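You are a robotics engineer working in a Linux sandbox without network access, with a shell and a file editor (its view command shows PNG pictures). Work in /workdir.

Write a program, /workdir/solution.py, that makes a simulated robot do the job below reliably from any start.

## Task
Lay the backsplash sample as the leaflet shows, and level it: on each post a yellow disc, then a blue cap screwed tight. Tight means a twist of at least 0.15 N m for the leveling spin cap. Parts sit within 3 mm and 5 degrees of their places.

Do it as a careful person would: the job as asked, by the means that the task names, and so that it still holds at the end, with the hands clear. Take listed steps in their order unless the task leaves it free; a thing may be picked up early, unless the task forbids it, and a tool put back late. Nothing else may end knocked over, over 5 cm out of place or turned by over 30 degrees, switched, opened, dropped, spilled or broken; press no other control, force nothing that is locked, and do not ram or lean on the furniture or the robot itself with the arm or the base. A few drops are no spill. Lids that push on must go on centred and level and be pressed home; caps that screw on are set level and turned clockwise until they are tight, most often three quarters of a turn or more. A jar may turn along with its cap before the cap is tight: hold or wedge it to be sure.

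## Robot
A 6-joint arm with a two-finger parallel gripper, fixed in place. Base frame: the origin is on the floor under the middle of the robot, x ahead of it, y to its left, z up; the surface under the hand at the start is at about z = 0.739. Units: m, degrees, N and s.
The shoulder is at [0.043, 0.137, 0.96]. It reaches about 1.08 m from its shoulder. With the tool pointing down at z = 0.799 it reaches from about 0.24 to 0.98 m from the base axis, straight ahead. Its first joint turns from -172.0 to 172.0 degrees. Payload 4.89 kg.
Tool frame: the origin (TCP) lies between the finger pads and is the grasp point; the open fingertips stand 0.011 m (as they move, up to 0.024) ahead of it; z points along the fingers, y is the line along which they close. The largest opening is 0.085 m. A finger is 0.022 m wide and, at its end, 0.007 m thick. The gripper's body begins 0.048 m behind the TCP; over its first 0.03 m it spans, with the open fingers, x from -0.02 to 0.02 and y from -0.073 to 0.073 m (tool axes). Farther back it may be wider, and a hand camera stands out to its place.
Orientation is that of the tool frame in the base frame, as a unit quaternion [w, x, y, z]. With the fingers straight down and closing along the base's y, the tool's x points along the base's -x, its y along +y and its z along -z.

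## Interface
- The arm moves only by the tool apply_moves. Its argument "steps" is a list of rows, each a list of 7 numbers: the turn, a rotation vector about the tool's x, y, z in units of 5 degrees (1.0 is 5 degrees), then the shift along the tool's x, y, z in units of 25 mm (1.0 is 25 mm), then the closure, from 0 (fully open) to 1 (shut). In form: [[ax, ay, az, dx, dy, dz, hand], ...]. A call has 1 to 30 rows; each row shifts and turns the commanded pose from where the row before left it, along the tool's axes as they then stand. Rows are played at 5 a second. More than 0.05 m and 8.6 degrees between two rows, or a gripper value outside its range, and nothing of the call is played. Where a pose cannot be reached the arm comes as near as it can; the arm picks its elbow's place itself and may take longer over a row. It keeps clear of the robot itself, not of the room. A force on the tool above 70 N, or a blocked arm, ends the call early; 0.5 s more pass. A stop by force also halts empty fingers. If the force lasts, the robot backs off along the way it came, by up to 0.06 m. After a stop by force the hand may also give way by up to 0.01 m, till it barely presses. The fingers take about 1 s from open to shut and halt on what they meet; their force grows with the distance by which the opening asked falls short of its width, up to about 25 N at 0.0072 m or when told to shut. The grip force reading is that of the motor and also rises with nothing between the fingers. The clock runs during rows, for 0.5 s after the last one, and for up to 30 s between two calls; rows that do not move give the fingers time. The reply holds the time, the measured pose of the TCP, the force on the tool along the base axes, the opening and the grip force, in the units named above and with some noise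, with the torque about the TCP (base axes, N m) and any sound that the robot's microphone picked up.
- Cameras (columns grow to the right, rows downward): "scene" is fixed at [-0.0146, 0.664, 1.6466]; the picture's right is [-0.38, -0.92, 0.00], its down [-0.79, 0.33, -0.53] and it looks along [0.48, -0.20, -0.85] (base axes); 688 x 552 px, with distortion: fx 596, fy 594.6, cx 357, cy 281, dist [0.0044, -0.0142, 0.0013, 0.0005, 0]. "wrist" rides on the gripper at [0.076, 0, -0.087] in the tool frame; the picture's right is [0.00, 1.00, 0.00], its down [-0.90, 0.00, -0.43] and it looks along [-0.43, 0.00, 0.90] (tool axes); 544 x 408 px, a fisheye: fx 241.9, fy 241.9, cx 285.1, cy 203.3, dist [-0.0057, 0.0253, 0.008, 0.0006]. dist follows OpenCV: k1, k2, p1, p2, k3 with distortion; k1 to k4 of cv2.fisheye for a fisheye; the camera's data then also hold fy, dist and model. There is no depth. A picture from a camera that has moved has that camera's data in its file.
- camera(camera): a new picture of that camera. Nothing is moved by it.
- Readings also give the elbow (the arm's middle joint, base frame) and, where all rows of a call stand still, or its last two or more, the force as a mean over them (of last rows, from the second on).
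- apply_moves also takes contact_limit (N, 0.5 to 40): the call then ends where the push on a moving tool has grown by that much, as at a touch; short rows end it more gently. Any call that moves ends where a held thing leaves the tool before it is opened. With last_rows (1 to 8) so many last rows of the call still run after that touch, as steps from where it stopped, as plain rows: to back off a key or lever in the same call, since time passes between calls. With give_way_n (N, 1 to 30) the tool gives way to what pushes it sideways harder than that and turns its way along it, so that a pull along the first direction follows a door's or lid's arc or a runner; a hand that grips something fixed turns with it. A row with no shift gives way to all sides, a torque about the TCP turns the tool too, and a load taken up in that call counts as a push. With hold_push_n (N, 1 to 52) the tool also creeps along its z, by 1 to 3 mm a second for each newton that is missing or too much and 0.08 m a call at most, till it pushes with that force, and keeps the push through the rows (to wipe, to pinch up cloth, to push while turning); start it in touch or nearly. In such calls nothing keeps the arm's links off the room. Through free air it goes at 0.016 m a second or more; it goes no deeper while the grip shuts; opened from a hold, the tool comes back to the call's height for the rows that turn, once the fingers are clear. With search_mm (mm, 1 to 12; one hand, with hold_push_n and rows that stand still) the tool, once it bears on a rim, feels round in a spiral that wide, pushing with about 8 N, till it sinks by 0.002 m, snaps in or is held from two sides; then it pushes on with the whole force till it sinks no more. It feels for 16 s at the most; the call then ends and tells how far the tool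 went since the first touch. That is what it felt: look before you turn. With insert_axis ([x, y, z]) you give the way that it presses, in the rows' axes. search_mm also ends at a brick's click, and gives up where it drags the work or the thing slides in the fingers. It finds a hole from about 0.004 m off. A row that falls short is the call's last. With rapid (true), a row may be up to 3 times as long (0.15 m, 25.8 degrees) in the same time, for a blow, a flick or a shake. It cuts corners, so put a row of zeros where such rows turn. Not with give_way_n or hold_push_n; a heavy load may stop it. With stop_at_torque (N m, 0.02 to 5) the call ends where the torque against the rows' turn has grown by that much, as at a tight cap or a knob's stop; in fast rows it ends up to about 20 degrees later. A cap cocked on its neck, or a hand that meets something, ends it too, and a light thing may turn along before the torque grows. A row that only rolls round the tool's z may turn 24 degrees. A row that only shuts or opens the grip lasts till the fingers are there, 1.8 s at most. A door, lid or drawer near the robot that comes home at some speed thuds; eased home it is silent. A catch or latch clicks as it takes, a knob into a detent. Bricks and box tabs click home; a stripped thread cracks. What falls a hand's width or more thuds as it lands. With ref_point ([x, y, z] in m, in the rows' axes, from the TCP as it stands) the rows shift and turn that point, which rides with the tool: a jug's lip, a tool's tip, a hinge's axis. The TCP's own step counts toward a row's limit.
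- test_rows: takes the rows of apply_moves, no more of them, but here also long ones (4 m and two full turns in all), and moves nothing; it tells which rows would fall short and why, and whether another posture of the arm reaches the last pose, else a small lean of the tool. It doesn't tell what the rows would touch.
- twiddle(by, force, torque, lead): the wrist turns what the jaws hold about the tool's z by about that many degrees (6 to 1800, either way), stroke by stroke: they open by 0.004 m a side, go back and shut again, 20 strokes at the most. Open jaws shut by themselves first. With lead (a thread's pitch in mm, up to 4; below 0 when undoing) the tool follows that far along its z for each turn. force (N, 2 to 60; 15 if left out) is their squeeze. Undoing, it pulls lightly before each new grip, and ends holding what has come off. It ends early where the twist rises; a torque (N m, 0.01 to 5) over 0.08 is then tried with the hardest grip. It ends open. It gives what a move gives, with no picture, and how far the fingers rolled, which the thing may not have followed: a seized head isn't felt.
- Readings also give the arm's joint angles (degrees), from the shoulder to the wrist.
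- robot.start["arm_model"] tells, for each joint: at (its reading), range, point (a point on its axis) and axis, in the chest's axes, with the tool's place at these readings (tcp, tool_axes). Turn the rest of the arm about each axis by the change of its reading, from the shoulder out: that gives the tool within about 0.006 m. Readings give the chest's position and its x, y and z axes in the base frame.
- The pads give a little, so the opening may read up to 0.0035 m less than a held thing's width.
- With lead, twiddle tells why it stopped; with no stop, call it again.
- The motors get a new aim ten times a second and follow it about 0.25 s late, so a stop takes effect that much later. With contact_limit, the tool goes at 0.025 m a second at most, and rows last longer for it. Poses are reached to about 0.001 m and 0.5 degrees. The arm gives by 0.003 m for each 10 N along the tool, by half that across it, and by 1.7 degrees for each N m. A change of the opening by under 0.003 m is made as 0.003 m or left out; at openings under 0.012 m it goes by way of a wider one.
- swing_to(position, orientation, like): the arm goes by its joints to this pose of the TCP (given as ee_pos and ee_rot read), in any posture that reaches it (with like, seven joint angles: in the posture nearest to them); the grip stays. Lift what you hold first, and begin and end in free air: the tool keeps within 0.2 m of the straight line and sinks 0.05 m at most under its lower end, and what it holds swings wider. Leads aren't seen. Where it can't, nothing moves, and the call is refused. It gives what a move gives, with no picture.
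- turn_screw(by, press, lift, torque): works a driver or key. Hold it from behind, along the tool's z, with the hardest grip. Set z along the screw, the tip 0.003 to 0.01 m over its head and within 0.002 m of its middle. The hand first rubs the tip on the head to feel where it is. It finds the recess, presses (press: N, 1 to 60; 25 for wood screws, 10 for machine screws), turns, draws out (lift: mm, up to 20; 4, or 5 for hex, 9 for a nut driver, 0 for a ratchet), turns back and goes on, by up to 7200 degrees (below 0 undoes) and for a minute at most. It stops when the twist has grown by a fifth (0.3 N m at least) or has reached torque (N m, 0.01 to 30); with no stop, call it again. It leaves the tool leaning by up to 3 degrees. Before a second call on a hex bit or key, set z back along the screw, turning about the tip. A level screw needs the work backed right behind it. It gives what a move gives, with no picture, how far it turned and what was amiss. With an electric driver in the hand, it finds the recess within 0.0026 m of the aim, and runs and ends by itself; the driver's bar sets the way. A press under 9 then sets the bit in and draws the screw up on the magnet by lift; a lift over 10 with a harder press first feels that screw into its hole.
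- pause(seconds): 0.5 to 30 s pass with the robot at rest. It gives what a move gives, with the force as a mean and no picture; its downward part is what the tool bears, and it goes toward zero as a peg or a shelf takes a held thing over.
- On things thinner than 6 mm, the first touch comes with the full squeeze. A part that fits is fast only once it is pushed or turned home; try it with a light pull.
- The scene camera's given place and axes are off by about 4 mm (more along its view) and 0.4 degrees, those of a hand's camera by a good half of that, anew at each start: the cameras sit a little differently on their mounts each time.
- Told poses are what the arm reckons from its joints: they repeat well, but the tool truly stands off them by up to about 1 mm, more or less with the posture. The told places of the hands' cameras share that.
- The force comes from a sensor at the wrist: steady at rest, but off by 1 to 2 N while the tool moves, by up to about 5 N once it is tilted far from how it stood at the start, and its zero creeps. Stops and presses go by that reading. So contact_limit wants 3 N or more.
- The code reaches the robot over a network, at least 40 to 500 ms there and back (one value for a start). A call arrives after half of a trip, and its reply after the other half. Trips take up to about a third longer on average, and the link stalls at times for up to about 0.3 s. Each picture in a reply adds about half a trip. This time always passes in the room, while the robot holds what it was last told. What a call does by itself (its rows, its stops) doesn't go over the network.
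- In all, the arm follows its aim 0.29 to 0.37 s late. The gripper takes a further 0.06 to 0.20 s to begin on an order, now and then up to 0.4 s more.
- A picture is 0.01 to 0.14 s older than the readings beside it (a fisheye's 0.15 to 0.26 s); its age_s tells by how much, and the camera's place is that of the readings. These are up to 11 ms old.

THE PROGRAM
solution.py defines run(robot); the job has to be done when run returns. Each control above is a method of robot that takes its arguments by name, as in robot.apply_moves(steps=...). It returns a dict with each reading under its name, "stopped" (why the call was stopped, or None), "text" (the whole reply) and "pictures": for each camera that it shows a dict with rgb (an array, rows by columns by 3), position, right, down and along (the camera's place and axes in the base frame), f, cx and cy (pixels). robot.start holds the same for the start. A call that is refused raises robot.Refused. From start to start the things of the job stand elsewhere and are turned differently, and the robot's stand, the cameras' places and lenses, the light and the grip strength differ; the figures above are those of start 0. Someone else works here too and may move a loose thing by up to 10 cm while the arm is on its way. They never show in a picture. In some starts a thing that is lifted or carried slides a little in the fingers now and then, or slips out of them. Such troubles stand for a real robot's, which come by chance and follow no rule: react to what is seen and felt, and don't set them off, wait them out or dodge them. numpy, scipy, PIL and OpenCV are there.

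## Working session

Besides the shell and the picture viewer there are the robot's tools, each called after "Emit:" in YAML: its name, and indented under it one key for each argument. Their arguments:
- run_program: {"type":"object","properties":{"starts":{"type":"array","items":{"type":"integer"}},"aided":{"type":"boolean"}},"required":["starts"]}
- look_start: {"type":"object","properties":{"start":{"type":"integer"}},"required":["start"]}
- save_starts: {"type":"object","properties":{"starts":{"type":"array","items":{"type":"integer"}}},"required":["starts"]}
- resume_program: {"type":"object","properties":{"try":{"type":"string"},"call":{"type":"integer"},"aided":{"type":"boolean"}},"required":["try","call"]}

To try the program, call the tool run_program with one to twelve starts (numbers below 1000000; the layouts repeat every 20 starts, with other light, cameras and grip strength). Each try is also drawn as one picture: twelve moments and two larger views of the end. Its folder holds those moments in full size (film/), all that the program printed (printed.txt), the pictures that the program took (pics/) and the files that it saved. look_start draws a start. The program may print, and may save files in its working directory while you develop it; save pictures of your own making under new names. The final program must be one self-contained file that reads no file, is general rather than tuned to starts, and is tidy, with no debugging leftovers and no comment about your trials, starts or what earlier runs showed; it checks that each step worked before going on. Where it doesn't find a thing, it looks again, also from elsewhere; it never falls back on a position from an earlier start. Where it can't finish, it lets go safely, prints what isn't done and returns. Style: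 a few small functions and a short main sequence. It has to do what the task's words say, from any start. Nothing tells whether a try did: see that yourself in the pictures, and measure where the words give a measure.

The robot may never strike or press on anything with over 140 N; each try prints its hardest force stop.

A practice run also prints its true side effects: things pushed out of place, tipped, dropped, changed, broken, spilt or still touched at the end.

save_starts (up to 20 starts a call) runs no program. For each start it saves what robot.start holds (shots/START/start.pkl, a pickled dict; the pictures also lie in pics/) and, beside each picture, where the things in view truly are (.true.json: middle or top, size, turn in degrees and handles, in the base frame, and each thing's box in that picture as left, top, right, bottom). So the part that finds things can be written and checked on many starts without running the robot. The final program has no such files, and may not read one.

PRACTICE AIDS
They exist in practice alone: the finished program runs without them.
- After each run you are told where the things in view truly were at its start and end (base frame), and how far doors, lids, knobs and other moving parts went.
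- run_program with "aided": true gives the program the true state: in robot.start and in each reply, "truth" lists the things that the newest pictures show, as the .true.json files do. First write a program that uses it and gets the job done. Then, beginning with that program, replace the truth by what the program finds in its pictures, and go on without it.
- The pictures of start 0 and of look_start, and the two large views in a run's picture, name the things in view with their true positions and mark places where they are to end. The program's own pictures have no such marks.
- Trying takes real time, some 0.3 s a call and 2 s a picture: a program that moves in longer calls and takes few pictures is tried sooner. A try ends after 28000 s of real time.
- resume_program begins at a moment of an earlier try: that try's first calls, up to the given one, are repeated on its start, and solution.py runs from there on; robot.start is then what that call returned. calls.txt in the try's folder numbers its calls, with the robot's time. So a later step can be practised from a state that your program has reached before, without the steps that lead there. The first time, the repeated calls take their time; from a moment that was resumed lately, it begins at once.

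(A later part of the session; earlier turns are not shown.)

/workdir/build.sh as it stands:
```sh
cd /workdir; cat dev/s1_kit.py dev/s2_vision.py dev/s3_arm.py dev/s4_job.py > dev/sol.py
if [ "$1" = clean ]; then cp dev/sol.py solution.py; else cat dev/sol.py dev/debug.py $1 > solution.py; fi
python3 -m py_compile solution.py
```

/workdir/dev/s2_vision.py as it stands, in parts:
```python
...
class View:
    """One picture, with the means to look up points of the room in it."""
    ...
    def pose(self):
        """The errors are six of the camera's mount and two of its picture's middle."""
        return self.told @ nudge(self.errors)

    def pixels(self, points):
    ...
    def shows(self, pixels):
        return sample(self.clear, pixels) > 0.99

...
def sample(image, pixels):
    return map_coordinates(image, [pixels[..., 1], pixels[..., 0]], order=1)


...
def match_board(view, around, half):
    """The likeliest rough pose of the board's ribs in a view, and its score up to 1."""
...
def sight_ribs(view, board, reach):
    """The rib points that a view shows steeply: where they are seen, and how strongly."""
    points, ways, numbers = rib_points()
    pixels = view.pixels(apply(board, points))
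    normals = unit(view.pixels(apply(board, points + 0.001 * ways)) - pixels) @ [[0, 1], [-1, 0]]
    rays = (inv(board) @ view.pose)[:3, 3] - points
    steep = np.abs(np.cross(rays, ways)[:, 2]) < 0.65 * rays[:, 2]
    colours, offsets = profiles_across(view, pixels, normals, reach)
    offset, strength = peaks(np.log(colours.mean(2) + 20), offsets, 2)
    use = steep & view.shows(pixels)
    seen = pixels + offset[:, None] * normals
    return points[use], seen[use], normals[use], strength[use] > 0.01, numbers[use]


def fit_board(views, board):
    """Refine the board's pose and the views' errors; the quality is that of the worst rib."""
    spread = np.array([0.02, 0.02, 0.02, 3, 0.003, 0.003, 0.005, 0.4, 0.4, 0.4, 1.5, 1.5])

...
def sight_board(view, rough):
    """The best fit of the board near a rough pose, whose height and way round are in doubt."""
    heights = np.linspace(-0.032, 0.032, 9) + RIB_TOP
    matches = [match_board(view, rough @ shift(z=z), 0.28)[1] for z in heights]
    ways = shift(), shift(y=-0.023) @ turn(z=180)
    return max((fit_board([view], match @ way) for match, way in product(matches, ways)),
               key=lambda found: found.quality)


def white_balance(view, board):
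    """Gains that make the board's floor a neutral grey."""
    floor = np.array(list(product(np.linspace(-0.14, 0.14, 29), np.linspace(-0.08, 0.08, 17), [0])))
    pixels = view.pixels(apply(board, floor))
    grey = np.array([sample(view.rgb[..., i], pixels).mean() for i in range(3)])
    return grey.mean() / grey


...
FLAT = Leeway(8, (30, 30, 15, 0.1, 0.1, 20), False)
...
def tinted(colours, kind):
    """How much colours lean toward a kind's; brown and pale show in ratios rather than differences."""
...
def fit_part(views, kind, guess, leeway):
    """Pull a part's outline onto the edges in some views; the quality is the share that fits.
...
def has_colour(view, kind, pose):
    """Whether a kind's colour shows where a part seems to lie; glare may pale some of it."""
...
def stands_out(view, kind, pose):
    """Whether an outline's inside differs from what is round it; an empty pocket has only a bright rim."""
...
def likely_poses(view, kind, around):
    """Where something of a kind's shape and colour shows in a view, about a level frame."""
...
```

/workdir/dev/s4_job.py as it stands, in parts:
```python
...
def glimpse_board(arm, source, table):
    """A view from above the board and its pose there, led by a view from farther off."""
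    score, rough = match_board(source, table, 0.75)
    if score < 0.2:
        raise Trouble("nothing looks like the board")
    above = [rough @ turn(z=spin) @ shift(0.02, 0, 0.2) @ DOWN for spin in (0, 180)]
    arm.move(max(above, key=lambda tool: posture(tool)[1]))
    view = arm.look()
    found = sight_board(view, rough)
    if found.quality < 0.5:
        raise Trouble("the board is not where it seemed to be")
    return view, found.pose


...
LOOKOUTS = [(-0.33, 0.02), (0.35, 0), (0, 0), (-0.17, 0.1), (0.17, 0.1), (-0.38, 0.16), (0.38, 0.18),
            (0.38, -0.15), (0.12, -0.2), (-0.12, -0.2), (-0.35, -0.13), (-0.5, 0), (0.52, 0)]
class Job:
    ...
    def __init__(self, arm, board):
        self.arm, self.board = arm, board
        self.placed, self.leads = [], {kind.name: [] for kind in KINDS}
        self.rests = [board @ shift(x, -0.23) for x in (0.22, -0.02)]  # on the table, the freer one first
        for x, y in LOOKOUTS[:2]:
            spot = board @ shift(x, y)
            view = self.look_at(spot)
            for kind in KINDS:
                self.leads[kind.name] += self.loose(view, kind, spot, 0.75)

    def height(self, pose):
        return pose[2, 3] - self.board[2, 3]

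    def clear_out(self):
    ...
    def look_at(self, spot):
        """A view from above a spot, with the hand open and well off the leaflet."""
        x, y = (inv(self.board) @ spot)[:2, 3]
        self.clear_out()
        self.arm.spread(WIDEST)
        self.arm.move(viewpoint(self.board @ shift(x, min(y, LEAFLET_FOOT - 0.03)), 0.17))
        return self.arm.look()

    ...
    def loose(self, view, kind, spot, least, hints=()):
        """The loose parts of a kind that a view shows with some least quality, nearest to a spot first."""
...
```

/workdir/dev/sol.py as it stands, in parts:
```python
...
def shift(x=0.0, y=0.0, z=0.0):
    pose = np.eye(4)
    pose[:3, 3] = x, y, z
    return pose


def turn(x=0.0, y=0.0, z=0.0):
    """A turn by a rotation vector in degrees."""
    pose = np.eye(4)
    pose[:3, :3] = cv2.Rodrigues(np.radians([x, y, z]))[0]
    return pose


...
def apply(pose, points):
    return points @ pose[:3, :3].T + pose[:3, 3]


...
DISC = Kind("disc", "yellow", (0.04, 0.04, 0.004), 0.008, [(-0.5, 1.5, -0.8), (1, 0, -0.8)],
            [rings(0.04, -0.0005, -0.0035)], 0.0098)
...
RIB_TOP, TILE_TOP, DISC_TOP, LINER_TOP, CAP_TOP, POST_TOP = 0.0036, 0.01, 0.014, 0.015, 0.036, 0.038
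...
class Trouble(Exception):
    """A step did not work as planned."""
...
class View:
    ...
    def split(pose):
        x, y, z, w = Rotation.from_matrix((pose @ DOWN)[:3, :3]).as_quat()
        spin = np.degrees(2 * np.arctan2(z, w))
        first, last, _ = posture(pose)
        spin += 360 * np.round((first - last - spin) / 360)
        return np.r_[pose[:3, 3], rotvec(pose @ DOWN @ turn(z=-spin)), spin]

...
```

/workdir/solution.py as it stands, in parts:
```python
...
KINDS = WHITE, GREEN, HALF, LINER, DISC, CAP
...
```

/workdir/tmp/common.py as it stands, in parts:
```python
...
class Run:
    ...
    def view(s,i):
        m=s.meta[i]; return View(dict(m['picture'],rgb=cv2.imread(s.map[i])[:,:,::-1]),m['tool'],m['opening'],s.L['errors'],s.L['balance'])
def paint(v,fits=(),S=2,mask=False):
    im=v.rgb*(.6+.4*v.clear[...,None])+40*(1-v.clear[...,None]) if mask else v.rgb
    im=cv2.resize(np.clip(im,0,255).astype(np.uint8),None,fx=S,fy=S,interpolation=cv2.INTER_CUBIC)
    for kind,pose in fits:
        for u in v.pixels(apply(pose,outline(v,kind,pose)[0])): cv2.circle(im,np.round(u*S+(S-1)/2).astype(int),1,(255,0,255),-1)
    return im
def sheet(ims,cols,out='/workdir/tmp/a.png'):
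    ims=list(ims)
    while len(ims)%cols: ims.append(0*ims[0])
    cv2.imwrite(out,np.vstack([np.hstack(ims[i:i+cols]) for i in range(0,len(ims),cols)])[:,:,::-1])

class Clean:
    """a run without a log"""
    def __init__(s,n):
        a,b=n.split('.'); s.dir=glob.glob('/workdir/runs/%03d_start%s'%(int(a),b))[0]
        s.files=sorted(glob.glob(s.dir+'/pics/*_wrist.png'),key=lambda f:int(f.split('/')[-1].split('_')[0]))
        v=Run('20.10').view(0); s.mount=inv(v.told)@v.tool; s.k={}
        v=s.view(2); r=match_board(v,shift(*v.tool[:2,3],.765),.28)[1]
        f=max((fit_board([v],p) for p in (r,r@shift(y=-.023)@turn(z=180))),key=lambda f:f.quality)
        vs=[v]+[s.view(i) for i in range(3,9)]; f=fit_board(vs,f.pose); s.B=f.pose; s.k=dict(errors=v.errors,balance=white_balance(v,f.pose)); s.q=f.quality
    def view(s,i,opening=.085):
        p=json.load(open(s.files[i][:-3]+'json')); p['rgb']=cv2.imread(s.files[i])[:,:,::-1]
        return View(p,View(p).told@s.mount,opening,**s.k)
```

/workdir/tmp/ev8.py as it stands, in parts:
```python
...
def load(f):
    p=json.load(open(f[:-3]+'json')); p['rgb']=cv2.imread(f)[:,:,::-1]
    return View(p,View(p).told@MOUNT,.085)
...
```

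```bash
cd /workdir && cp dev/sol.py tmp/prev_sol.py && python3 - <<'E'
p='dev/s2_vision.py'; s=open(p).read()
old='''    use = steep & view.shows(pixels)
    seen = pixels + offset[:, None] * normals
    return points[use], seen[use], normals[use], strength[use] > 0.01, numbers[use]
'''
new='''    seen = pixels + offset[:, None] * normals
    aside = view.pixels(apply(board, points + np.cross(ways, [0, 0, 0.004]))) - pixels
    middle, *sides = sample(view.smooth.mean(2), np.array([seen, seen - aside, seen + aside]))
    found = (strength > 0.01) & (middle > 1.02 * np.maximum(*sides))  # unlike an edge, a rib outshines both sides
    use = steep & view.shows(pixels)
    return points[use], seen[use], normals[use], found[use], numbers[use]
'''
assert old in s; s=s.replace(old,new).replace('where they are seen, and how strongly."""','where they are seen, and whether they are."""')
a=s.index('    heights = np.linspace(-0.032'); b=s.index('def white_balance')
s=s[:a]+'''    heights = np.linspace(-0.032, 0.032, 9) + RIB_TOP
    _, match = max((match_board(view, rough @ shift(z=z), 0.28) for z in heights), key=lambda m: m[0])
    flipped = match @ shift(y=-0.023) @ turn(z=180)
    return max((fit_board([view], pose) for pose in (match, flipped)), key=lambda found: found.quality)


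'''+s[b:]
open(p,'w').write(s)
p='dev/s4_job.py'; s=open(p).read()
s=s.replace('''    if found.quality < 0.5:
        raise Trouble("the board is not where''','''    if found.quality < 0.3:
        raise Trouble("the board is not where''')
open(p,'w').write(s)
E
sh build.sh clean; cd tmp; cat > ev9.py <<'E'
from ev8 import *
import prev_sol
def one(d):
    F=sorted(glob.glob(d+'/pics/*_wrist.png'),key=lambda f:int(f.split('/')[-1].split('_')[0]))
    f=sorted(glob.glob(d+'/pics/*_scene.png'))[1]; p=json.load(open(f[:-3]+'json')); p['rgb']=cv2.imread(f)[:,:,::-1]
    sc,rough=match_board(View(p),shift(.45,0,.765),.75)
    v=load(F[2]); s=sight_board(v,rough); fl=fit_board([v],s.pose@shift(y=-.023)@turn(z=180)).quality
    q2=sight_board(load(F[2]),rough@shift(z=.013*np.sign(.762-s.pose[2,3]))).quality
    k=[i for i in range(3,min(len(F),14)) if load(F[i]).tool[2,3]<.88][:6]
    if len(k)<6: return d[-12:],s.quality,q2,fl
    vs=[v]+[load(F[i]) for i in k]; o=prev_sol.fit_board(vs,s.pose); e=v.errors.copy(); n=fit_board(vs,s.pose)
    return d[-12:],s.quality,q2,fl,o.quality,n.quality,norm((o.pose-n.pose)[:3,3])*1000,np.abs((v.errors-e)/[0.003, 0.003, 0.005, 0.4, 0.4, 0.4, 1.5, 1.5]).max()
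if __name__=='__main__':
    D=[d for r in ('020','021','022','023','027') for d in sorted(glob.glob('/workdir/runs/%s_*'%r))]
    with Pool(2) as p: R=p.map(one,D,1)
    for j,name in enumerate('single single_dz flipped old_all new_all change_mm change_sigma'.split(),1):
        X=sorted((r[j],r[0]) for r in R if len(r)>j); print(name,len(X),' '.join('%s=%.3f'%(n[-3:],x) for x,n in X[:3]+X[-3:]))
E
time OMP_NUM_THREADS=1 OPENBLAS_NUM_THREADS=1 python3 ev9.py
```

```text
single 46 123=0.625 111=0.727 t13=0.750 103=0.945 120=0.945 t14=0.959
single_dz 46 123=0.625 121=0.722 111=0.727 103=0.945 120=0.945 t14=0.959
flipped 46 t10=0.000 t13=0.000 t14=0.000 119=0.027 107=0.029 131=0.041
old_all 45 103=0.866 123=0.927 121=0.951 129=0.983 t10=0.985 115=0.985
new_all 45 103=0.866 t31=0.905 106=0.905 113=0.947 108=0.947 115=0.950
change_mm 45 113=0.001 127=0.001 118=0.001 t17=0.007 106=0.008 117=0.008
change_sigma 45 126=0.005 120=0.008 132=0.008 t41=0.039 106=0.040 123=0.042
real	6m22.805s
user	12m28.382s
sys	0m1.954s
```

```bash
cd /workdir && python3 - <<'E'
p='dev/s4_job.py'; s=open(p).read()
old='''        for x, y in LOOKOUTS[:2]:
            spot = board @ shift(x, y)
            view = self.look_at(spot)
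            for kind in KINDS:
                self.leads[kind.name] += self.loose(view, kind, spot, 0.75)
'''
new='''        for x, y in LOOKOUTS[:2]:
            with suppress(Trouble):  # what is missed now is searched for when its turn comes
                self.survey(board @ shift(x, y))

    def survey(self, spot):
        view = self.look_at(spot)
        for kind in KINDS:
            self.leads[kind.name] += self.loose(view, kind, spot, 0.75)
'''
assert old in s; open(p,'w').write(s.replace(old,new))
E
sh build.sh clean && cp solution.py bak/clean_v4.py && mkdir -p bak/dev_028 && cp dev/*.py bak/dev_028/ && ! grep -n -i -E 'truth|pickle|open\(' solution.py; python3 -m pyflakes solution.py 2>&1 | head -3; sed -n '/^def glimpse_board/,/^# ---.*finding the parts/p' solution.py
```

```text
python3.13: No module named pyflakes
def glimpse_board(arm, source, table):
    """A view from above the board and its pose there, led by a view from farther off."""
    score, rough = match_board(source, table, 0.75)
    if score < 0.2:
        raise Trouble("nothing looks like the board")
    above = [rough @ turn(z=spin) @ shift(0.02, 0, 0.2) @ DOWN for spin in (0, 180)]
    arm.move(max(above, key=lambda tool: posture(tool)[1]))
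    view = arm.look()
    found = sight_board(view, rough)
    if found.quality < 0.3:
        raise Trouble("the board is not where it seemed to be")
    return view, found.pose


def measure_board(arm, view, board):
    """The board's exact pose; views from all round also calibrate the hand camera."""
    views = [view]
    for x, y, spin, lean in ((0.09, 0, 0, 0), (0.03, 0, 0, 25), (-0.03, 0, 0, 0), (-0.05, 0.04, 90, 0),
                             (0.05, -0.02, 90, -28), (-0.05, 0, 180, 0)):
        arm.move(board @ shift(x, y, 0.085) @ turn(z=spin) @ DOWN @ turn(y=lean))
        arm.robot.pause(seconds=0.5)
        views.append(arm.look())
    found = fit_board(views, board)
    if found.quality < 0.5:
        raise Trouble("the views of the board disagree")
    arm.errors, arm.balance = view.errors, white_balance(view, found.pose)
    return found.pose


def find_board(arm):
    """The board's pose, sought with either camera and from several sides."""
    table = shift(0.45, 0, SHOULDER[2] - 0.195)
    height = arm.pose[2, 3] - table[2, 3]
    for way in (0, 40, 70, 20, -20, -50, 0):
        scene = View(arm.robot.camera(camera="scene")["pictures"]["scene"])
        for source in (scene, arm.look()):
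            try:
                return measure_board(arm, *glimpse_board(arm, source, table))
            except Trouble as trouble:
                print(f"Looking again: {trouble}")
        arm.move(viewpoint(turn(z=way) @ table, height))
    raise Trouble("the board is not to be seen")


# ---------------------------------------------------------------- finding the parts
```

Emit:
run_program:
  starts: [124,134,135,136,137,138,139,140,141,142,143,144]
  aided: false

```text
start 124: the program ran to its end; ended at 1115 s after 540 calls; force stops 0; side effects: none; picture: runs/028_start124/film.png
truly, at the start (base frame, m): slim white tile middle [0.357, 0.585, 0.759], turned -49.0 degrees; slim white tile middle [0.727, 0.165, 0.759], turned -49.0 degrees; green half tile middle [0.827, 0.293, 0.759], turned -49.0 degrees; slim green tile middle [0.417, 0.638, 0.759], turned -49.0 degrees; green half tile middle [0.887, 0.346, 0.759], turned -49.0 degrees; slim white tile middle [0.477, 0.691, 0.759], turned -49.0 degrees; slim white tile middle [0.787, 0.217, 0.759], turned -49.0 degrees; brown liner tile middle [0.526, 0.734, 0.761], turned -49.0 degrees; brown liner tile middle [0.564, 0.767, 0.761], turned -49.0 degrees; glaze shield disc middle [0.286, 0.689, 0.756], turned -49.0 degrees; glaze shield disc middle [0.342, 0.738, 0.756], turned -49.0 degrees; glaze shield disc middle [0.398, 0.788, 0.756], turned -49.0 degrees; glaze shield disc middle [0.455, 0.837, 0.756], turned -49.0 degrees; leveling spin cap middle [0.736, 0.027, 0.745], turned -14.0 degrees; leveling spin cap middle [0.902, 0.237, 0.757], turned 28.0 degrees; leveling spin cap middle [0.972, 0.288, 0.757], turned -102.0 degrees
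truly, at the end (base frame, m): slim white tile middle [0.505, 0.444, 0.763], turned -49.0 degrees; slim white tile middle [0.606, 0.329, 0.763], turned -49.0 degrees; green half tile middle [0.519, 0.507, 0.763], turned -49.0 degrees; slim green tile middle [0.595, 0.422, 0.763], turned -49.0 degrees; green half tile middle [0.671, 0.336, 0.763], turned -49.0 degrees; slim white tile middle [0.584, 0.514, 0.763], turned -49.0 degrees; slim white tile middle [0.685, 0.399, 0.763], turned -48.0 degrees; brown liner tile middle [0.613, 0.539, 0.765], turned -49.0 degrees; brown liner tile middle [0.714, 0.424, 0.765], turned -49.0 degrees; glaze shield disc middle [0.499, 0.49, 0.77], turned -36.0 degrees; glaze shield disc middle [0.589, 0.467, 0.77], turned -35.0 degrees; glaze shield disc middle [0.691, 0.352, 0.77], turned -34.0 degrees; glaze shield disc middle [0.6, 0.375, 0.77], turned -53.0 degrees; leveling spin cap middle [0.6, 0.375, 0.783], turned 75.0 degrees; leveling spin cap middle [0.499, 0.49, 0.783], turned 89.0 degrees; leveling spin cap middle [0.59, 0.468, 0.783], turned 112.0 degrees
Trying again: a cap needs a straighter grip
Trying again: a cap needs a straighter grip
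The sample is laid and its caps are tight.

start 134: the program ran to its end; ended at 1496 s after 821 calls; force stops 0; side effects: none; picture: runs/028_start134/film.png
truly, at the start (base frame, m): slim white tile middle [0.298, 0.589, 0.771], turned -51.0 degrees; slim white tile middle [0.652, 0.155, 0.771], turned -51.0 degrees; green half tile middle [0.757, 0.279, 0.771], turned -51.0 degrees; slim green tile middle [0.36, 0.64, 0.771], turned -51.0 degrees; green half tile middle [0.819, 0.33, 0.771], turned -51.0 degrees; slim white tile middle [0.422, 0.69, 0.771], turned -51.0 degrees; slim white tile middle [0.714, 0.206, 0.771], turned -51.0 degrees; brown liner tile middle [0.473, 0.731, 0.773], turned -51.0 degrees; brown liner tile middle [0.511, 0.763, 0.773], turned -51.0 degrees; glaze shield disc middle [0.231, 0.695, 0.768], turned -51.0 degrees; glaze shield disc middle [0.289, 0.743, 0.768], turned -51.0 degrees; glaze shield disc middle [0.347, 0.79, 0.768], turned -51.0 degrees; glaze shield disc middle [0.405, 0.838, 0.768], turned -51.0 degrees; leveling spin cap middle [0.708, 0.058, 0.769], turned 27.0 degrees; leveling spin cap middle [0.801, 0.115, 0.769], turned -51.0 degrees; leveling spin cap middle [0.871, 0.185, 0.769], turned -143.0 degrees
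truly, at the end (base frame, m): slim white tile middle [0.44, 0.443, 0.775], turned -51.0 degrees; slim white tile middle [0.537, 0.324, 0.775], turned -51.0 degrees; green half tile middle [0.458, 0.505, 0.775], turned -51.0 degrees; slim green tile middle [0.53, 0.417, 0.775], turned -51.0 degrees; green half tile middle [0.602, 0.327, 0.775], turned -51.0 degrees; slim white tile middle [0.523, 0.51, 0.775], turned -51.0 degrees; slim white tile middle [0.619, 0.39, 0.775], turned -51.0 degrees; brown liner tile middle [0.552, 0.533, 0.777], turned -51.0 degrees; brown liner tile middle [0.648, 0.415, 0.777], turned -51.0 degrees; leveling spin cap middle [0.708, 0.058, 0.769], turned 27.0 degrees; leveling spin cap middle [0.801, 0.115, 0.769], turned -51.0 degrees; leveling spin cap middle [0.871, 0.185, 0.769], turned -143.0 degrees; leveling spin cap middle [0.926, 0.256, 0.769], turned -138.0 degrees
Trying again: no loose disc is to be seen
Trying again: no loose disc is to be seen
Trying again: a disc is not where it was seen
Trying again: no loose disc is to be seen
Trying again: no loose disc is to be seen
Trying again: no loose disc is to be seen
Trying again: no loose disc is to be seen
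Trying again: no loose disc is to be seen
Trying again: no loose disc is to be seen
Trying again: no loose disc is to be seen
Trying again: no loose disc is to be seen
Trying again: no loose disc is to be seen
Trying again: no loose disc is to be seen
Trying again: no loose disc is to be seen
Trying again: no loose disc is to be seen
Trying again: no loose disc is to be seen
Trying again: no loose disc is to be seen
Trying again: no loose disc is to be seen
Stopped: a disc could not be put in its place. Not in place: disc, disc, disc, disc, cap, cap, cap, cap.

start 135: the program ran to its end; ended at 1197 s after 538 calls; force stops 0; side effects: none; picture: runs/028_start135/film.png
truly, at the start (base frame, m): slim white tile middle [0.269, 0.58, 0.764], turned -50.0 degrees; slim white tile middle [0.626, 0.148, 0.764], turned -50.0 degrees; green half tile middle [0.73, 0.273, 0.764], turned -50.0 degrees; slim green tile middle [0.331, 0.631, 0.764], turned -50.0 degrees; green half tile middle [0.792, 0.324, 0.764], turned -50.0 degrees; slim white tile middle [0.393, 0.682, 0.764], turned -50.0 degrees; slim white tile middle [0.687, 0.199, 0.764], turned -50.0 degrees; brown liner tile middle [0.443, 0.723, 0.766], turned -50.0 degrees; brown liner tile middle [0.482, 0.755, 0.766], turned -50.0 degrees; glaze shield disc middle [0.201, 0.686, 0.761], turned -50.0 degrees; glaze shield disc middle [0.259, 0.733, 0.761], turned -50.0 degrees; glaze shield disc middle [0.317, 0.781, 0.761], turned -50.0 degrees; glaze shield disc middle [0.375, 0.829, 0.761], turned -50.0 degrees; leveling spin cap middle [0.608, 0.026, 0.75], turned 140.0 degrees; leveling spin cap middle [0.799, 0.223, 0.762], turned -120.0 degrees; leveling spin cap middle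 [0.89, 0.232, 0.762], turned 161.0 degrees
truly, at the end (base frame, m): slim white tile middle [0.412, 0.433, 0.768], turned -51.0 degrees; slim white tile middle [0.509, 0.315, 0.768], turned -50.0 degrees; green half tile middle [0.429, 0.497, 0.768], turned -50.0 degrees; slim green tile middle [0.502, 0.408, 0.768], turned -50.0 degrees; green half tile middle [0.575, 0.32, 0.768], turned -50.0 degrees; slim white tile middle [0.494, 0.5, 0.768], turned -50.0 degrees; slim white tile middle [0.591, 0.383, 0.768], turned -50.0 degrees; brown liner tile middle [0.523, 0.525, 0.77], turned -50.0 degrees; brown liner tile middle [0.62, 0.407, 0.77], turned -50.0 degrees; glaze shield disc middle [0.407, 0.48, 0.775], turned -57.0 degrees; glaze shield disc middle [0.497, 0.454, 0.775], turned -40.0 degrees; glaze shield disc middle [0.505, 0.362, 0.775], turned -41.0 degrees; glaze shield disc middle [0.596, 0.336, 0.775], turned -38.0 degrees; leveling spin cap middle [0.596, 0.336, 0.787], turned -137.0 degrees; leveling spin cap middle [0.408, 0.48, 0.788], turned -86.0 degrees; leveling spin cap middle [0.498, 0.454, 0.788], turned -133.0 degrees
Trying again: a cap needs a straighter grip
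The sample is laid and its caps are tight.

start 136: the program ran to its end; ended at 981 s after 516 calls; force stops 0; side effects: none; picture: runs/028_start136/film.png
truly, at the start (base frame, m): slim white tile middle [0.128, 0.568, 0.756], turned -40.0 degrees; slim white tile middle [0.556, 0.207, 0.756], turned -40.0 degrees; green half tile middle [0.636, 0.349, 0.756], turned -40.0 degrees; slim green tile middle [0.179, 0.629, 0.756], turned -40.0 degrees; green half tile middle [0.688, 0.41, 0.756], turned -40.0 degrees; slim white tile middle [0.231, 0.69, 0.756], turned -40.0 degrees; slim white tile middle [0.607, 0.268, 0.756], turned -40.0 degrees; brown liner tile middle [0.273, 0.74, 0.758], turned -40.0 degrees; brown liner tile middle [0.305, 0.778, 0.758], turned -40.0 degrees; glaze shield disc middle [0.042, 0.66, 0.753], turned -40.0 degrees; glaze shield disc middle [0.09, 0.717, 0.753], turned -40.0 degrees; glaze shield disc middle [0.138, 0.775, 0.753], turned -40.0 degrees; glaze shield disc middle [0.187, 0.832, 0.753], turned -40.0 degrees; leveling spin cap middle [0.624, 0.083, 0.748], turned 161.0 degrees; leveling spin cap middle [0.812, 0.389, 0.75], turned -18.0 degrees; leveling spin cap middle [0.708, 0.288, 0.754], turned -131.0 degrees
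truly, at the end (base frame, m): slim white tile middle [0.294, 0.45, 0.76], turned -40.0 degrees; slim white tile middle [0.411, 0.352, 0.76], turned -40.0 degrees; green half tile middle [0.299, 0.515, 0.76], turned -40.0 degrees; slim green tile middle [0.387, 0.441, 0.76], turned -40.0 degrees; green half tile middle [0.475, 0.368, 0.76], turned -40.0 degrees; slim white tile middle [0.363, 0.532, 0.76], turned -40.0 degrees; slim white tile middle [0.479, 0.432, 0.76], turned -40.0 degrees; brown liner tile middle [0.387, 0.56, 0.762], turned -40.0 degrees; brown liner tile middle [0.504, 0.462, 0.762], turned -40.0 degrees; glaze shield disc middle [0.281, 0.494, 0.767], turned -34.0 degrees; glaze shield disc middle [0.375, 0.486, 0.767], turned -35.0 degrees; glaze shield disc middle [0.399, 0.396, 0.767], turned -35.0 degrees; glaze shield disc middle [0.491, 0.387, 0.767], turned -35.0 degrees; leveling spin cap middle [0.399, 0.397, 0.78], turned 162.0 degrees; leveling spin cap middle [0.375, 0.486, 0.78], turned 157.0 degrees; leveling spin cap middle [0.282, 0.495, 0.78], turned -71.0 degrees
Trying again: a cap needs a straighter grip
The sample is laid and its caps are tight.

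start 137: the program ran to its end; ended at 1063 s after 537 calls; force stops 0; side effects: none; picture: runs/028_start137/film.png
truly, at the start (base frame, m): slim white tile middle [0.114, 0.583, 0.759], turned -38.0 degrees; slim white tile middle [0.554, 0.236, 0.759], turned -38.0 degrees; green half tile middle [0.63, 0.38, 0.759], turned -38.0 degrees; slim green tile middle [0.164, 0.646, 0.759], turned -38.0 degrees; green half tile middle [0.679, 0.443, 0.759], turned -38.0 degrees; slim white tile middle [0.214, 0.708, 0.759], turned -38.0 degrees; slim white tile middle [0.604, 0.299, 0.759], turned -38.0 degrees; brown liner tile middle [0.254, 0.759, 0.762], turned -38.0 degrees; brown liner tile middle [0.285, 0.799, 0.762], turned -38.0 degrees; glaze shield disc middle [0.026, 0.672, 0.756], turned -38.0 degrees; glaze shield disc middle [0.072, 0.731, 0.756], turned -38.0 degrees; glaze shield disc middle [0.119, 0.79, 0.756], turned -38.0 degrees; glaze shield disc middle [0.165, 0.849, 0.756], turned -38.0 degrees; leveling spin cap middle [0.592, 0.123, 0.745], turned -159.0 degrees; leveling spin cap middle [0.752, 0.283, 0.757], turned -9.0 degrees; leveling spin cap middle [0.798, 0.432, 0.753], turned 62.0 degrees
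truly, at the end (base frame, m): slim white tile middle [0.285, 0.471, 0.763], turned -38.0 degrees; slim white tile middle [0.405, 0.376, 0.763], turned -38.0 degrees; green half tile middle [0.288, 0.536, 0.763], turned -39.0 degrees; slim green tile middle [0.378, 0.465, 0.763], turned -38.0 degrees; green half tile middle [0.468, 0.394, 0.763], turned -38.0 degrees; slim white tile middle [0.351, 0.554, 0.763], turned -38.0 degrees; slim white tile middle [0.471, 0.459, 0.763], turned -38.0 degrees; brown liner tile middle [0.374, 0.583, 0.766], turned -38.0 degrees; brown liner tile middle [0.494, 0.488, 0.766], turned -38.0 degrees; glaze shield disc middle [0.272, 0.515, 0.77], turned -32.0 degrees; glaze shield disc middle [0.364, 0.509, 0.77], turned -31.0 degrees; glaze shield disc middle [0.391, 0.421, 0.77], turned -30.0 degrees; glaze shield disc middle [0.484, 0.414, 0.77], turned -31.0 degrees; leveling spin cap middle [0.271, 0.515, 0.783], turned -84.0 degrees; leveling spin cap middle [0.391, 0.42, 0.783], turned 54.0 degrees; leveling spin cap middle [0.485, 0.414, 0.783], turned -137.0 degrees
Trying again: a cap needs a straighter grip
The sample is laid and its caps are tight.

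start 138: the program ran to its end; ended at 1004 s after 537 calls; force stops 0; side effects: none; picture: runs/028_start138/film.png
truly, at the start (base frame, m): slim white tile middle [0.238, 0.601, 0.759], turned -51.0 degrees; slim white tile middle [0.587, 0.163, 0.759], turned -51.0 degrees; green half tile middle [0.694, 0.286, 0.759], turned -51.0 degrees; slim green tile middle [0.301, 0.65, 0.759], turned -51.0 degrees; green half tile middle [0.756, 0.336, 0.759], turned -51.0 degrees; slim white tile middle [0.363, 0.7, 0.759], turned -51.0 degrees; slim white tile middle [0.65, 0.212, 0.759], turned -51.0 degrees; brown liner tile middle [0.414, 0.741, 0.762], turned -51.0 degrees; brown liner tile middle [0.453, 0.772, 0.762], turned -51.0 degrees; glaze shield disc middle [0.172, 0.708, 0.756], turned -51.0 degrees; glaze shield disc middle [0.231, 0.754, 0.756], turned -51.0 degrees; glaze shield disc middle [0.289, 0.801, 0.756], turned -51.0 degrees; glaze shield disc middle [0.348, 0.848, 0.756], turned -51.0 degrees; leveling spin cap middle [0.568, 0.058, 0.745], turned 3.0 degrees; leveling spin cap middle [0.735, 0.121, 0.757], turned -51.0 degrees; leveling spin cap middle [0.757, 0.202, 0.757], turned 84.0 degrees
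truly, at the end (base frame, m): slim white tile middle [0.378, 0.452, 0.763], turned -52.0 degrees; slim white tile middle [0.474, 0.333, 0.763], turned -51.0 degrees; green half tile middle [0.396, 0.515, 0.763], turned -52.0 degrees; slim green tile middle [0.467, 0.426, 0.763], turned -51.0 degrees; green half tile middle [0.539, 0.336, 0.763], turned -52.0 degrees; slim white tile middle [0.461, 0.518, 0.763], turned -51.0 degrees; slim white tile middle [0.557, 0.399, 0.763], turned -51.0 degrees; brown liner tile middle [0.49, 0.542, 0.766], turned -51.0 degrees; brown liner tile middle [0.586, 0.422, 0.766], turned -51.0 degrees; glaze shield disc middle [0.375, 0.499, 0.77], turned -60.0 degrees; glaze shield disc middle [0.464, 0.472, 0.77], turned -60.0 degrees; glaze shield disc middle [0.471, 0.379, 0.77], turned -38.0 degrees; glaze shield disc middle [0.561, 0.352, 0.77], turned -37.0 degrees; leveling spin cap middle [0.56, 0.352, 0.783], turned 80.0 degrees; leveling spin cap middle [0.465, 0.472, 0.783], turned 21.0 degrees; leveling spin cap middle [0.375, 0.499, 0.783], turned 142.0 degrees
Trying again: a part slipped out of the fingers
Trying again: a part slipped out of the fingers
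The sample is laid and its caps are tight.

start 139: the program ran to its end; ended at 1063 s after 551 calls; force stops 0; side effects: none; picture: runs/028_start139/film.png
truly, at the start (base frame, m): slim white tile middle [0.131, 0.566, 0.757], turned -39.0 degrees; slim white tile middle [0.569, 0.217, 0.757], turned -39.0 degrees; green half tile middle [0.645, 0.361, 0.757], turned -39.0 degrees; slim green tile middle [0.181, 0.628, 0.757], turned -39.0 degrees; green half tile middle [0.695, 0.424, 0.757], turned -39.0 degrees; slim white tile middle [0.23, 0.691, 0.757], turned -39.0 degrees; slim white tile middle [0.619, 0.28, 0.757], turned -39.0 degrees; brown liner tile middle [0.271, 0.742, 0.759], turned -39.0 degrees; brown liner tile middle [0.302, 0.781, 0.759], turned -39.0 degrees; glaze shield disc middle [0.042, 0.655, 0.754], turned -39.0 degrees; glaze shield disc middle [0.089, 0.714, 0.754], turned -39.0 degrees; glaze shield disc middle [0.136, 0.773, 0.754], turned -39.0 degrees; glaze shield disc middle [0.182, 0.831, 0.754], turned -39.0 degrees; leveling spin cap middle [0.608, 0.104, 0.743], turned -136.0 degrees; leveling spin cap middle [0.744, 0.177, 0.75], turned -23.0 degrees; leveling spin cap middle [0.849, 0.311, 0.75], turned 64.0 degrees
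truly, at the end (base frame, m): slim white tile middle [0.3, 0.453, 0.761], turned -39.0 degrees; slim white tile middle [0.42, 0.358, 0.761], turned -39.0 degrees; green half tile middle [0.304, 0.518, 0.761], turned -38.0 degrees; slim green tile middle [0.393, 0.447, 0.761], turned -39.0 degrees; green half tile middle [0.483, 0.375, 0.761], turned -39.0 degrees; slim white tile middle [0.367, 0.536, 0.761], turned -38.0 degrees; slim white tile middle [0.487, 0.44, 0.761], turned -39.0 degrees; brown liner tile middle [0.39, 0.566, 0.763], turned -39.0 degrees; brown liner tile middle [0.51, 0.47, 0.763], turned -39.0 degrees; glaze shield disc middle [0.286, 0.498, 0.768], turned -32.0 degrees; glaze shield disc middle [0.381, 0.491, 0.768], turned -32.0 degrees; glaze shield disc middle [0.406, 0.402, 0.768], turned -32.0 degrees; glaze shield disc middle [0.5, 0.395, 0.768], turned -29.0 degrees; leveling spin cap middle [0.287, 0.498, 0.781], turned -59.0 degrees; leveling spin cap middle [0.38, 0.491, 0.781], turned 65.0 degrees; leveling spin cap middle [0.5, 0.396, 0.781], turned -34.0 degrees
Trying again: a part slipped out of the fingers
Trying again: a part slipped out of the fingers
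Trying again: a cap needs a straighter grip
Trying again: a cap needs a straighter grip
The sample is laid and its caps are tight.

start 140: the program ran to its end; ended at 1154 s after 583 calls; force stops 0; side effects: none; picture: runs/028_start140/film.png
truly, at the start (base frame, m): slim white tile middle [0.312, 0.521, 0.771], turned -52.0 degrees; slim white tile middle [0.658, 0.081, 0.771], turned -52.0 degrees; green half tile middle [0.765, 0.203, 0.771], turned -52.0 degrees; slim green tile middle [0.375, 0.57, 0.771], turned -52.0 degrees; green half tile middle [0.828, 0.252, 0.771], turned -52.0 degrees; slim white tile middle [0.438, 0.62, 0.771], turned -52.0 degrees; slim white tile middle [0.721, 0.13, 0.771], turned -52.0 degrees; brown liner tile middle [0.489, 0.66, 0.774], turned -52.0 degrees; brown liner tile middle [0.528, 0.691, 0.774], turned -52.0 degrees; glaze shield disc middle [0.247, 0.628, 0.768], turned -52.0 degrees; glaze shield disc middle [0.306, 0.675, 0.768], turned -52.0 degrees; glaze shield disc middle [0.365, 0.721, 0.768], turned -52.0 degrees; glaze shield disc middle [0.423, 0.767, 0.768], turned -52.0 degrees; leveling spin cap middle [0.746, -0.028, 0.769], turned 134.0 degrees; leveling spin cap middle [0.916, 0.117, 0.769], turned -36.0 degrees; leveling spin cap middle [0.901, 0.209, 0.769], turned -12.0 degrees
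truly, at the end (base frame, m): slim white tile middle [0.451, 0.372, 0.775], turned -52.0 degrees; slim white tile middle [0.546, 0.251, 0.775], turned -52.0 degrees; green half tile middle [0.469, 0.434, 0.775], turned -52.0 degrees; slim green tile middle [0.54, 0.345, 0.775], turned -52.0 degrees; green half tile middle [0.611, 0.254, 0.775], turned -52.0 degrees; slim white tile middle [0.534, 0.437, 0.775], turned -52.0 degrees; slim white tile middle [0.629, 0.317, 0.775], turned -52.0 degrees; brown liner tile middle [0.564, 0.461, 0.778], turned -52.0 degrees; brown liner tile middle [0.659, 0.341, 0.778], turned -52.0 degrees; glaze shield disc middle [0.537, 0.391, 0.782], turned -42.0 degrees; glaze shield disc middle [0.448, 0.418, 0.782], turned -43.0 degrees; glaze shield disc middle [0.543, 0.299, 0.782], turned -43.0 degrees; glaze shield disc middle [0.632, 0.271, 0.782], turned -33.0 degrees; leveling spin cap middle [0.543, 0.298, 0.795], turned -148.0 degrees; leveling spin cap middle [0.537, 0.391, 0.795], turned 25.0 degrees; leveling spin cap middle [0.632, 0.27, 0.795], turned 50.0 degrees
Trying again: a part slipped out of the fingers
Trying again: a part slipped out of the fingers
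The sample is laid and its caps are tight.

start 141: the program ran to its end; ended at 1024 s after 507 calls; force stops 0; side effects: none; picture: runs/028_start141/film.png
truly, at the start (base frame, m): slim white tile middle [0.34, 0.469, 0.771], turned -50.0 degrees; slim white tile middle [0.698, 0.039, 0.771], turned -50.0 degrees; green half tile middle [0.801, 0.164, 0.771], turned -50.0 degrees; slim green tile middle [0.401, 0.521, 0.771], turned -50.0 degrees; green half tile middle [0.863, 0.215, 0.771], turned -50.0 degrees; slim white tile middle [0.463, 0.572, 0.771], turned -50.0 degrees; slim white tile middle [0.759, 0.09, 0.771], turned -50.0 degrees; brown liner tile middle [0.512, 0.613, 0.773], turned -50.0 degrees; brown liner tile middle [0.551, 0.645, 0.773], turned -50.0 degrees; glaze shield disc middle [0.271, 0.575, 0.768], turned -50.0 degrees; glaze shield disc middle [0.329, 0.623, 0.768], turned -50.0 degrees; glaze shield disc middle [0.386, 0.671, 0.768], turned -50.0 degrees; glaze shield disc middle [0.444, 0.719, 0.768], turned -50.0 degrees; leveling spin cap middle [0.791, -0.034, 0.769], turned -21.0 degrees; leveling spin cap middle [0.949, 0.212, 0.765], turned -132.0 degrees; leveling spin cap middle [0.909, 0.021, 0.769], turned 162.0 degrees
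truly, at the end (base frame, m): slim white tile middle [0.483, 0.324, 0.775], turned -50.0 degrees; slim white tile middle [0.581, 0.207, 0.775], turned -50.0 degrees; green half tile middle [0.5, 0.387, 0.775], turned -50.0 degrees; slim green tile middle [0.573, 0.299, 0.775], turned -50.0 degrees; green half tile middle [0.646, 0.211, 0.775], turned -50.0 degrees; slim white tile middle [0.564, 0.392, 0.775], turned -50.0 degrees; slim white tile middle [0.662, 0.274, 0.775], turned -50.0 degrees; brown liner tile middle [0.594, 0.416, 0.777], turned -50.0 degrees; brown liner tile middle [0.692, 0.298, 0.777], turned -50.0 degrees; glaze shield disc middle [0.479, 0.37, 0.782], turned -38.0 degrees; glaze shield disc middle [0.569, 0.346, 0.782], turned -39.0 degrees; glaze shield disc middle [0.577, 0.253, 0.782], turned -39.0 degrees; glaze shield disc middle [0.666, 0.228, 0.782], turned -39.0 degrees; leveling spin cap middle [0.479, 0.37, 0.794], turned 56.0 degrees; leveling spin cap middle [0.667, 0.228, 0.795], turned -1.0 degrees; leveling spin cap middle [0.569, 0.345, 0.794], turned -134.0 degrees
Trying again: a cap needs a straighter grip
The sample is laid and its caps are tight.

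start 142: the program ran to its end; ended at 1161 s after 530 calls; force stops 0; side effects: none; picture: runs/028_start142/film.png
truly, at the start (base frame, m): slim white tile middle [0.533, 0.158, 0.764], turned -97.0 degrees; slim white tile middle [0.468, -0.398, 0.764], turned -97.0 degrees; green half tile middle [0.63, -0.387, 0.764], turned -97.0 degrees; slim green tile middle [0.612, 0.149, 0.764], turned -97.0 degrees; green half tile middle [0.71, -0.396, 0.764], turned -97.0 degrees; slim white tile middle [0.692, 0.14, 0.764], turned -97.0 degrees; slim white tile middle [0.547, -0.407, 0.764], turned -97.0 degrees; brown liner tile middle [0.756, 0.132, 0.767], turned -97.0 degrees; brown liner tile middle [0.806, 0.126, 0.767], turned -97.0 degrees; glaze shield disc middle [0.562, 0.281, 0.761], turned -97.0 degrees; glaze shield disc middle [0.637, 0.272, 0.761], turned -97.0 degrees; glaze shield disc middle [0.711, 0.263, 0.761], turned -97.0 degrees; glaze shield disc middle [0.786, 0.255, 0.761], turned -97.0 degrees; leveling spin cap middle [0.421, -0.554, 0.758], turned 65.0 degrees; leveling spin cap middle [0.642, -0.482, 0.762], turned -112.0 degrees; leveling spin cap middle [0.744, -0.509, 0.762], turned 71.0 degrees
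truly, at the end (base frame, m): slim white tile middle [0.526, -0.046, 0.768], turned -96.0 degrees; slim white tile middle [0.509, -0.198, 0.768], turned -97.0 degrees; green half tile middle [0.583, -0.014, 0.768], turned -96.0 degrees; slim green tile middle [0.57, -0.128, 0.768], turned -96.0 degrees; green half tile middle [0.557, -0.242, 0.768], turned -97.0 degrees; slim white tile middle [0.631, -0.058, 0.768], turned -96.0 degrees; slim white tile middle [0.614, -0.21, 0.768], turned -97.0 degrees; brown liner tile middle [0.669, -0.062, 0.771], turned -97.0 degrees; brown liner tile middle [0.652, -0.214, 0.771], turned -96.0 degrees; glaze shield disc middle [0.556, -0.011, 0.775], turned -87.0 degrees; glaze shield disc middle [0.6, -0.094, 0.775], turned -87.0 degrees; glaze shield disc middle [0.54, -0.162, 0.775], turned -87.0 degrees; glaze shield disc middle [0.583, -0.245, 0.775], turned -87.0 degrees; leveling spin cap middle [0.601, -0.093, 0.788], turned 148.0 degrees; leveling spin cap middle [0.557, -0.011, 0.788], turned -50.0 degrees; leveling spin cap middle [0.583, -0.245, 0.788], turned 134.0 degrees
Trying again: a cap needs a straighter grip
Trying again: a cap is not where it was seen
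The sample is laid and its caps are tight.

start 143: the program ran to its end; ended at 960 s after 515 calls; force stops 0; side effects: none; picture: runs/028_start143/film.png
truly, at the start (base frame, m): slim white tile middle [0.303, 0.498, 0.764], turned -51.0 degrees; slim white tile middle [0.658, 0.065, 0.764], turned -51.0 degrees; green half tile middle [0.762, 0.189, 0.764], turned -51.0 degrees; slim green tile middle [0.365, 0.548, 0.764], turned -51.0 degrees; green half tile middle [0.824, 0.24, 0.764], turned -51.0 degrees; slim white tile middle [0.426, 0.599, 0.764], turned -51.0 degrees; slim white tile middle [0.72, 0.115, 0.764], turned -51.0 degrees; brown liner tile middle [0.477, 0.64, 0.766], turned -51.0 degrees; brown liner tile middle [0.515, 0.672, 0.766], turned -51.0 degrees; glaze shield disc middle [0.235, 0.604, 0.761], turned -51.0 degrees; glaze shield disc middle [0.293, 0.651, 0.761], turned -51.0 degrees; glaze shield disc middle [0.351, 0.699, 0.761], turned -51.0 degrees; glaze shield disc middle [0.409, 0.747, 0.761], turned -51.0 degrees; leveling spin cap middle [0.774, -0.046, 0.758], turned -78.0 degrees; leveling spin cap middle [0.837, 0.055, 0.762], turned -32.0 degrees; leveling spin cap middle [0.864, 0.157, 0.762], turned 84.0 degrees
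truly, at the end (base frame, m): slim white tile middle [0.445, 0.352, 0.768], turned -51.0 degrees; slim white tile middle [0.542, 0.233, 0.768], turned -51.0 degrees; green half tile middle [0.462, 0.415, 0.768], turned -51.0 degrees; slim green tile middle [0.534, 0.326, 0.768], turned -51.0 degrees; green half tile middle [0.607, 0.237, 0.768], turned -51.0 degrees; slim white tile middle [0.526, 0.418, 0.768], turned -51.0 degrees; slim white tile middle [0.624, 0.3, 0.768], turned -51.0 degrees; brown liner tile middle [0.557, 0.443, 0.77], turned -51.0 degrees; brown liner tile middle [0.654, 0.324, 0.77], turned -51.0 degrees; glaze shield disc middle [0.44, 0.398, 0.775], turned -39.0 degrees; glaze shield disc middle [0.53, 0.371, 0.775], turned -41.0 degrees; glaze shield disc middle [0.537, 0.279, 0.775], turned -40.0 degrees; glaze shield disc middle [0.627, 0.253, 0.775], turned -41.0 degrees; leveling spin cap middle [0.628, 0.254, 0.788], turned 114.0 degrees; leveling spin cap middle [0.531, 0.372, 0.788], turned 33.0 degrees; leveling spin cap middle [0.441, 0.398, 0.788], turned 149.0 degrees
Trying again: a cap is not where it was seen
The sample is laid and its caps are tight.

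start 144: the program ran to its end; ended at 1160 s after 549 calls; force stops 0; side effects: none; picture: runs/028_start144/film.png
truly, at the start (base frame, m): slim white tile middle [0.357, 0.585, 0.756], turned -49.0 degrees; slim white tile middle [0.727, 0.165, 0.756], turned -49.0 degrees; green half tile middle [0.827, 0.293, 0.756], turned -49.0 degrees; slim green tile middle [0.417, 0.638, 0.756], turned -49.0 degrees; green half tile middle [0.887, 0.346, 0.756], turned -49.0 degrees; slim white tile middle [0.477, 0.691, 0.756], turned -49.0 degrees; slim white tile middle [0.787, 0.217, 0.756], turned -49.0 degrees; brown liner tile middle [0.526, 0.734, 0.759], turned -49.0 degrees; brown liner tile middle [0.564, 0.767, 0.759], turned -49.0 degrees; glaze shield disc middle [0.286, 0.689, 0.753], turned -49.0 degrees; glaze shield disc middle [0.342, 0.738, 0.753], turned -49.0 degrees; glaze shield disc middle [0.398, 0.788, 0.753], turned -49.0 degrees; glaze shield disc middle [0.455, 0.837, 0.753], turned -49.0 degrees; leveling spin cap middle [0.736, 0.027, 0.742], turned -14.0 degrees; leveling spin cap middle [0.902, 0.237, 0.754], turned 28.0 degrees; leveling spin cap middle [0.972, 0.288, 0.754], turned -102.0 degrees
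truly, at the end (base frame, m): slim white tile middle [0.504, 0.444, 0.76], turned -49.0 degrees; slim white tile middle [0.605, 0.329, 0.76], turned -49.0 degrees; green half tile middle [0.519, 0.507, 0.76], turned -49.0 degrees; slim green tile middle [0.595, 0.421, 0.76], turned -49.0 degrees; green half tile middle [0.671, 0.335, 0.76], turned -49.0 degrees; slim white tile middle [0.584, 0.514, 0.76], turned -49.0 degrees; slim white tile middle [0.685, 0.399, 0.76], turned -49.0 degrees; brown liner tile middle [0.613, 0.539, 0.763], turned -49.0 degrees; brown liner tile middle [0.714, 0.424, 0.763], turned -49.0 degrees; glaze shield disc middle [0.499, 0.491, 0.767], turned -35.0 degrees; glaze shield disc middle [0.589, 0.467, 0.767], turned -43.0 degrees; glaze shield disc middle [0.6, 0.375, 0.767], turned -37.0 degrees; glaze shield disc middle [0.69, 0.352, 0.767], turned -55.0 degrees; leveling spin cap middle [0.6, 0.375, 0.78], turned 81.0 degrees; leveling spin cap middle [0.499, 0.49, 0.78], turned 92.0 degrees; leveling spin cap middle [0.59, 0.467, 0.78], turned 110.0 degrees
Trying again: a part slipped out of the fingers
Trying again: a liner needs a straighter grip
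Trying again: a cap needs a straighter grip
Trying again: a cap needs a straighter grip
The sample is laid and its caps are tight.
```

```bash
cd /workdir/tmp && python3 - <<'E'
p='common.py'; s=open(p).read()
a=s.index("        v=s.view(2); r=match_board"); b=s.index("        vs=[v]+[s.view(i)")
s=s[:a]+"        v=s.view(2); f=sight_board(v,shift(*v.tool[:2,3],.762))\n"+s[b:]
s=s.replace("[s.view(i) for i in range(3,9)]","[w for w in map(s.view,range(3,min(14,len(s.files)))) if w.tool[2,3]<.88][:6]")
open(p,'w').write(s)
E
cat > t15.py <<'E'
from common import *
r=Clean('28.134'); print(r.k['balance']); v=r.view(9); k=DISC
T=[shift(*p) for p in ([0.231, 0.695, 0.77],[0.289, 0.743, 0.77],[0.347, 0.79, 0.77],[0.405, 0.838, 0.77])]
for t in T:
    f=fit_part([v],k,t,FLAT); c=[v.pixels(apply(t,np.array([x,0,0]))).round().astype(int) for x in (.012,.03)]
    print('%.2f'%f.quality,has_colour(v,k,f.pose),stands_out(v,k,f.pose),[(v.smooth[u[1],u[0]].round(),v.picture['rgb'][u[1],u[0]],tinted(v.smooth[u[1],u[0]],k).round()) for u in c])
print(len(likely_poses(v,k,shift(*v.tool[:2,3],r.B[2,3]+.003))))
sheet([paint(r.view(i),S=1.5) for i in (9,11)],2)
E
python3 t15.py
```

```text
[0.97 1.04 1.  ]
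0.97 True False [(array([199., 181., 156.], dtype=float32), array([206, 175, 157], dtype=uint8), np.float32(47.0)), (array([186., 157., 127.], dtype=float32), array([193, 153, 128], dtype=uint8), np.float32(42.0))]
0.96 False False [(array([202., 185., 163.], dtype=float32), array([209, 179, 164], dtype=uint8), np.float32(46.0)), (array([202., 174., 144.], dtype=float32), array([209, 166, 143], dtype=uint8), np.float32(44.0))]
0.96 False False [(array([205., 193., 177.], dtype=float32), array([211, 186, 176], dtype=uint8), np.float32(46.0)), (array([196., 164., 134.], dtype=float32), array([203, 158, 135], dtype=uint8), np.float32(41.0))]
0.94 True False [(array([199., 179., 152.], dtype=float32), array([206, 172, 150], dtype=uint8), np.float32(47.0)), (array([200., 168., 136.], dtype=float32), array([208, 163, 136], dtype=uint8), np.float32(44.0))]
2
```

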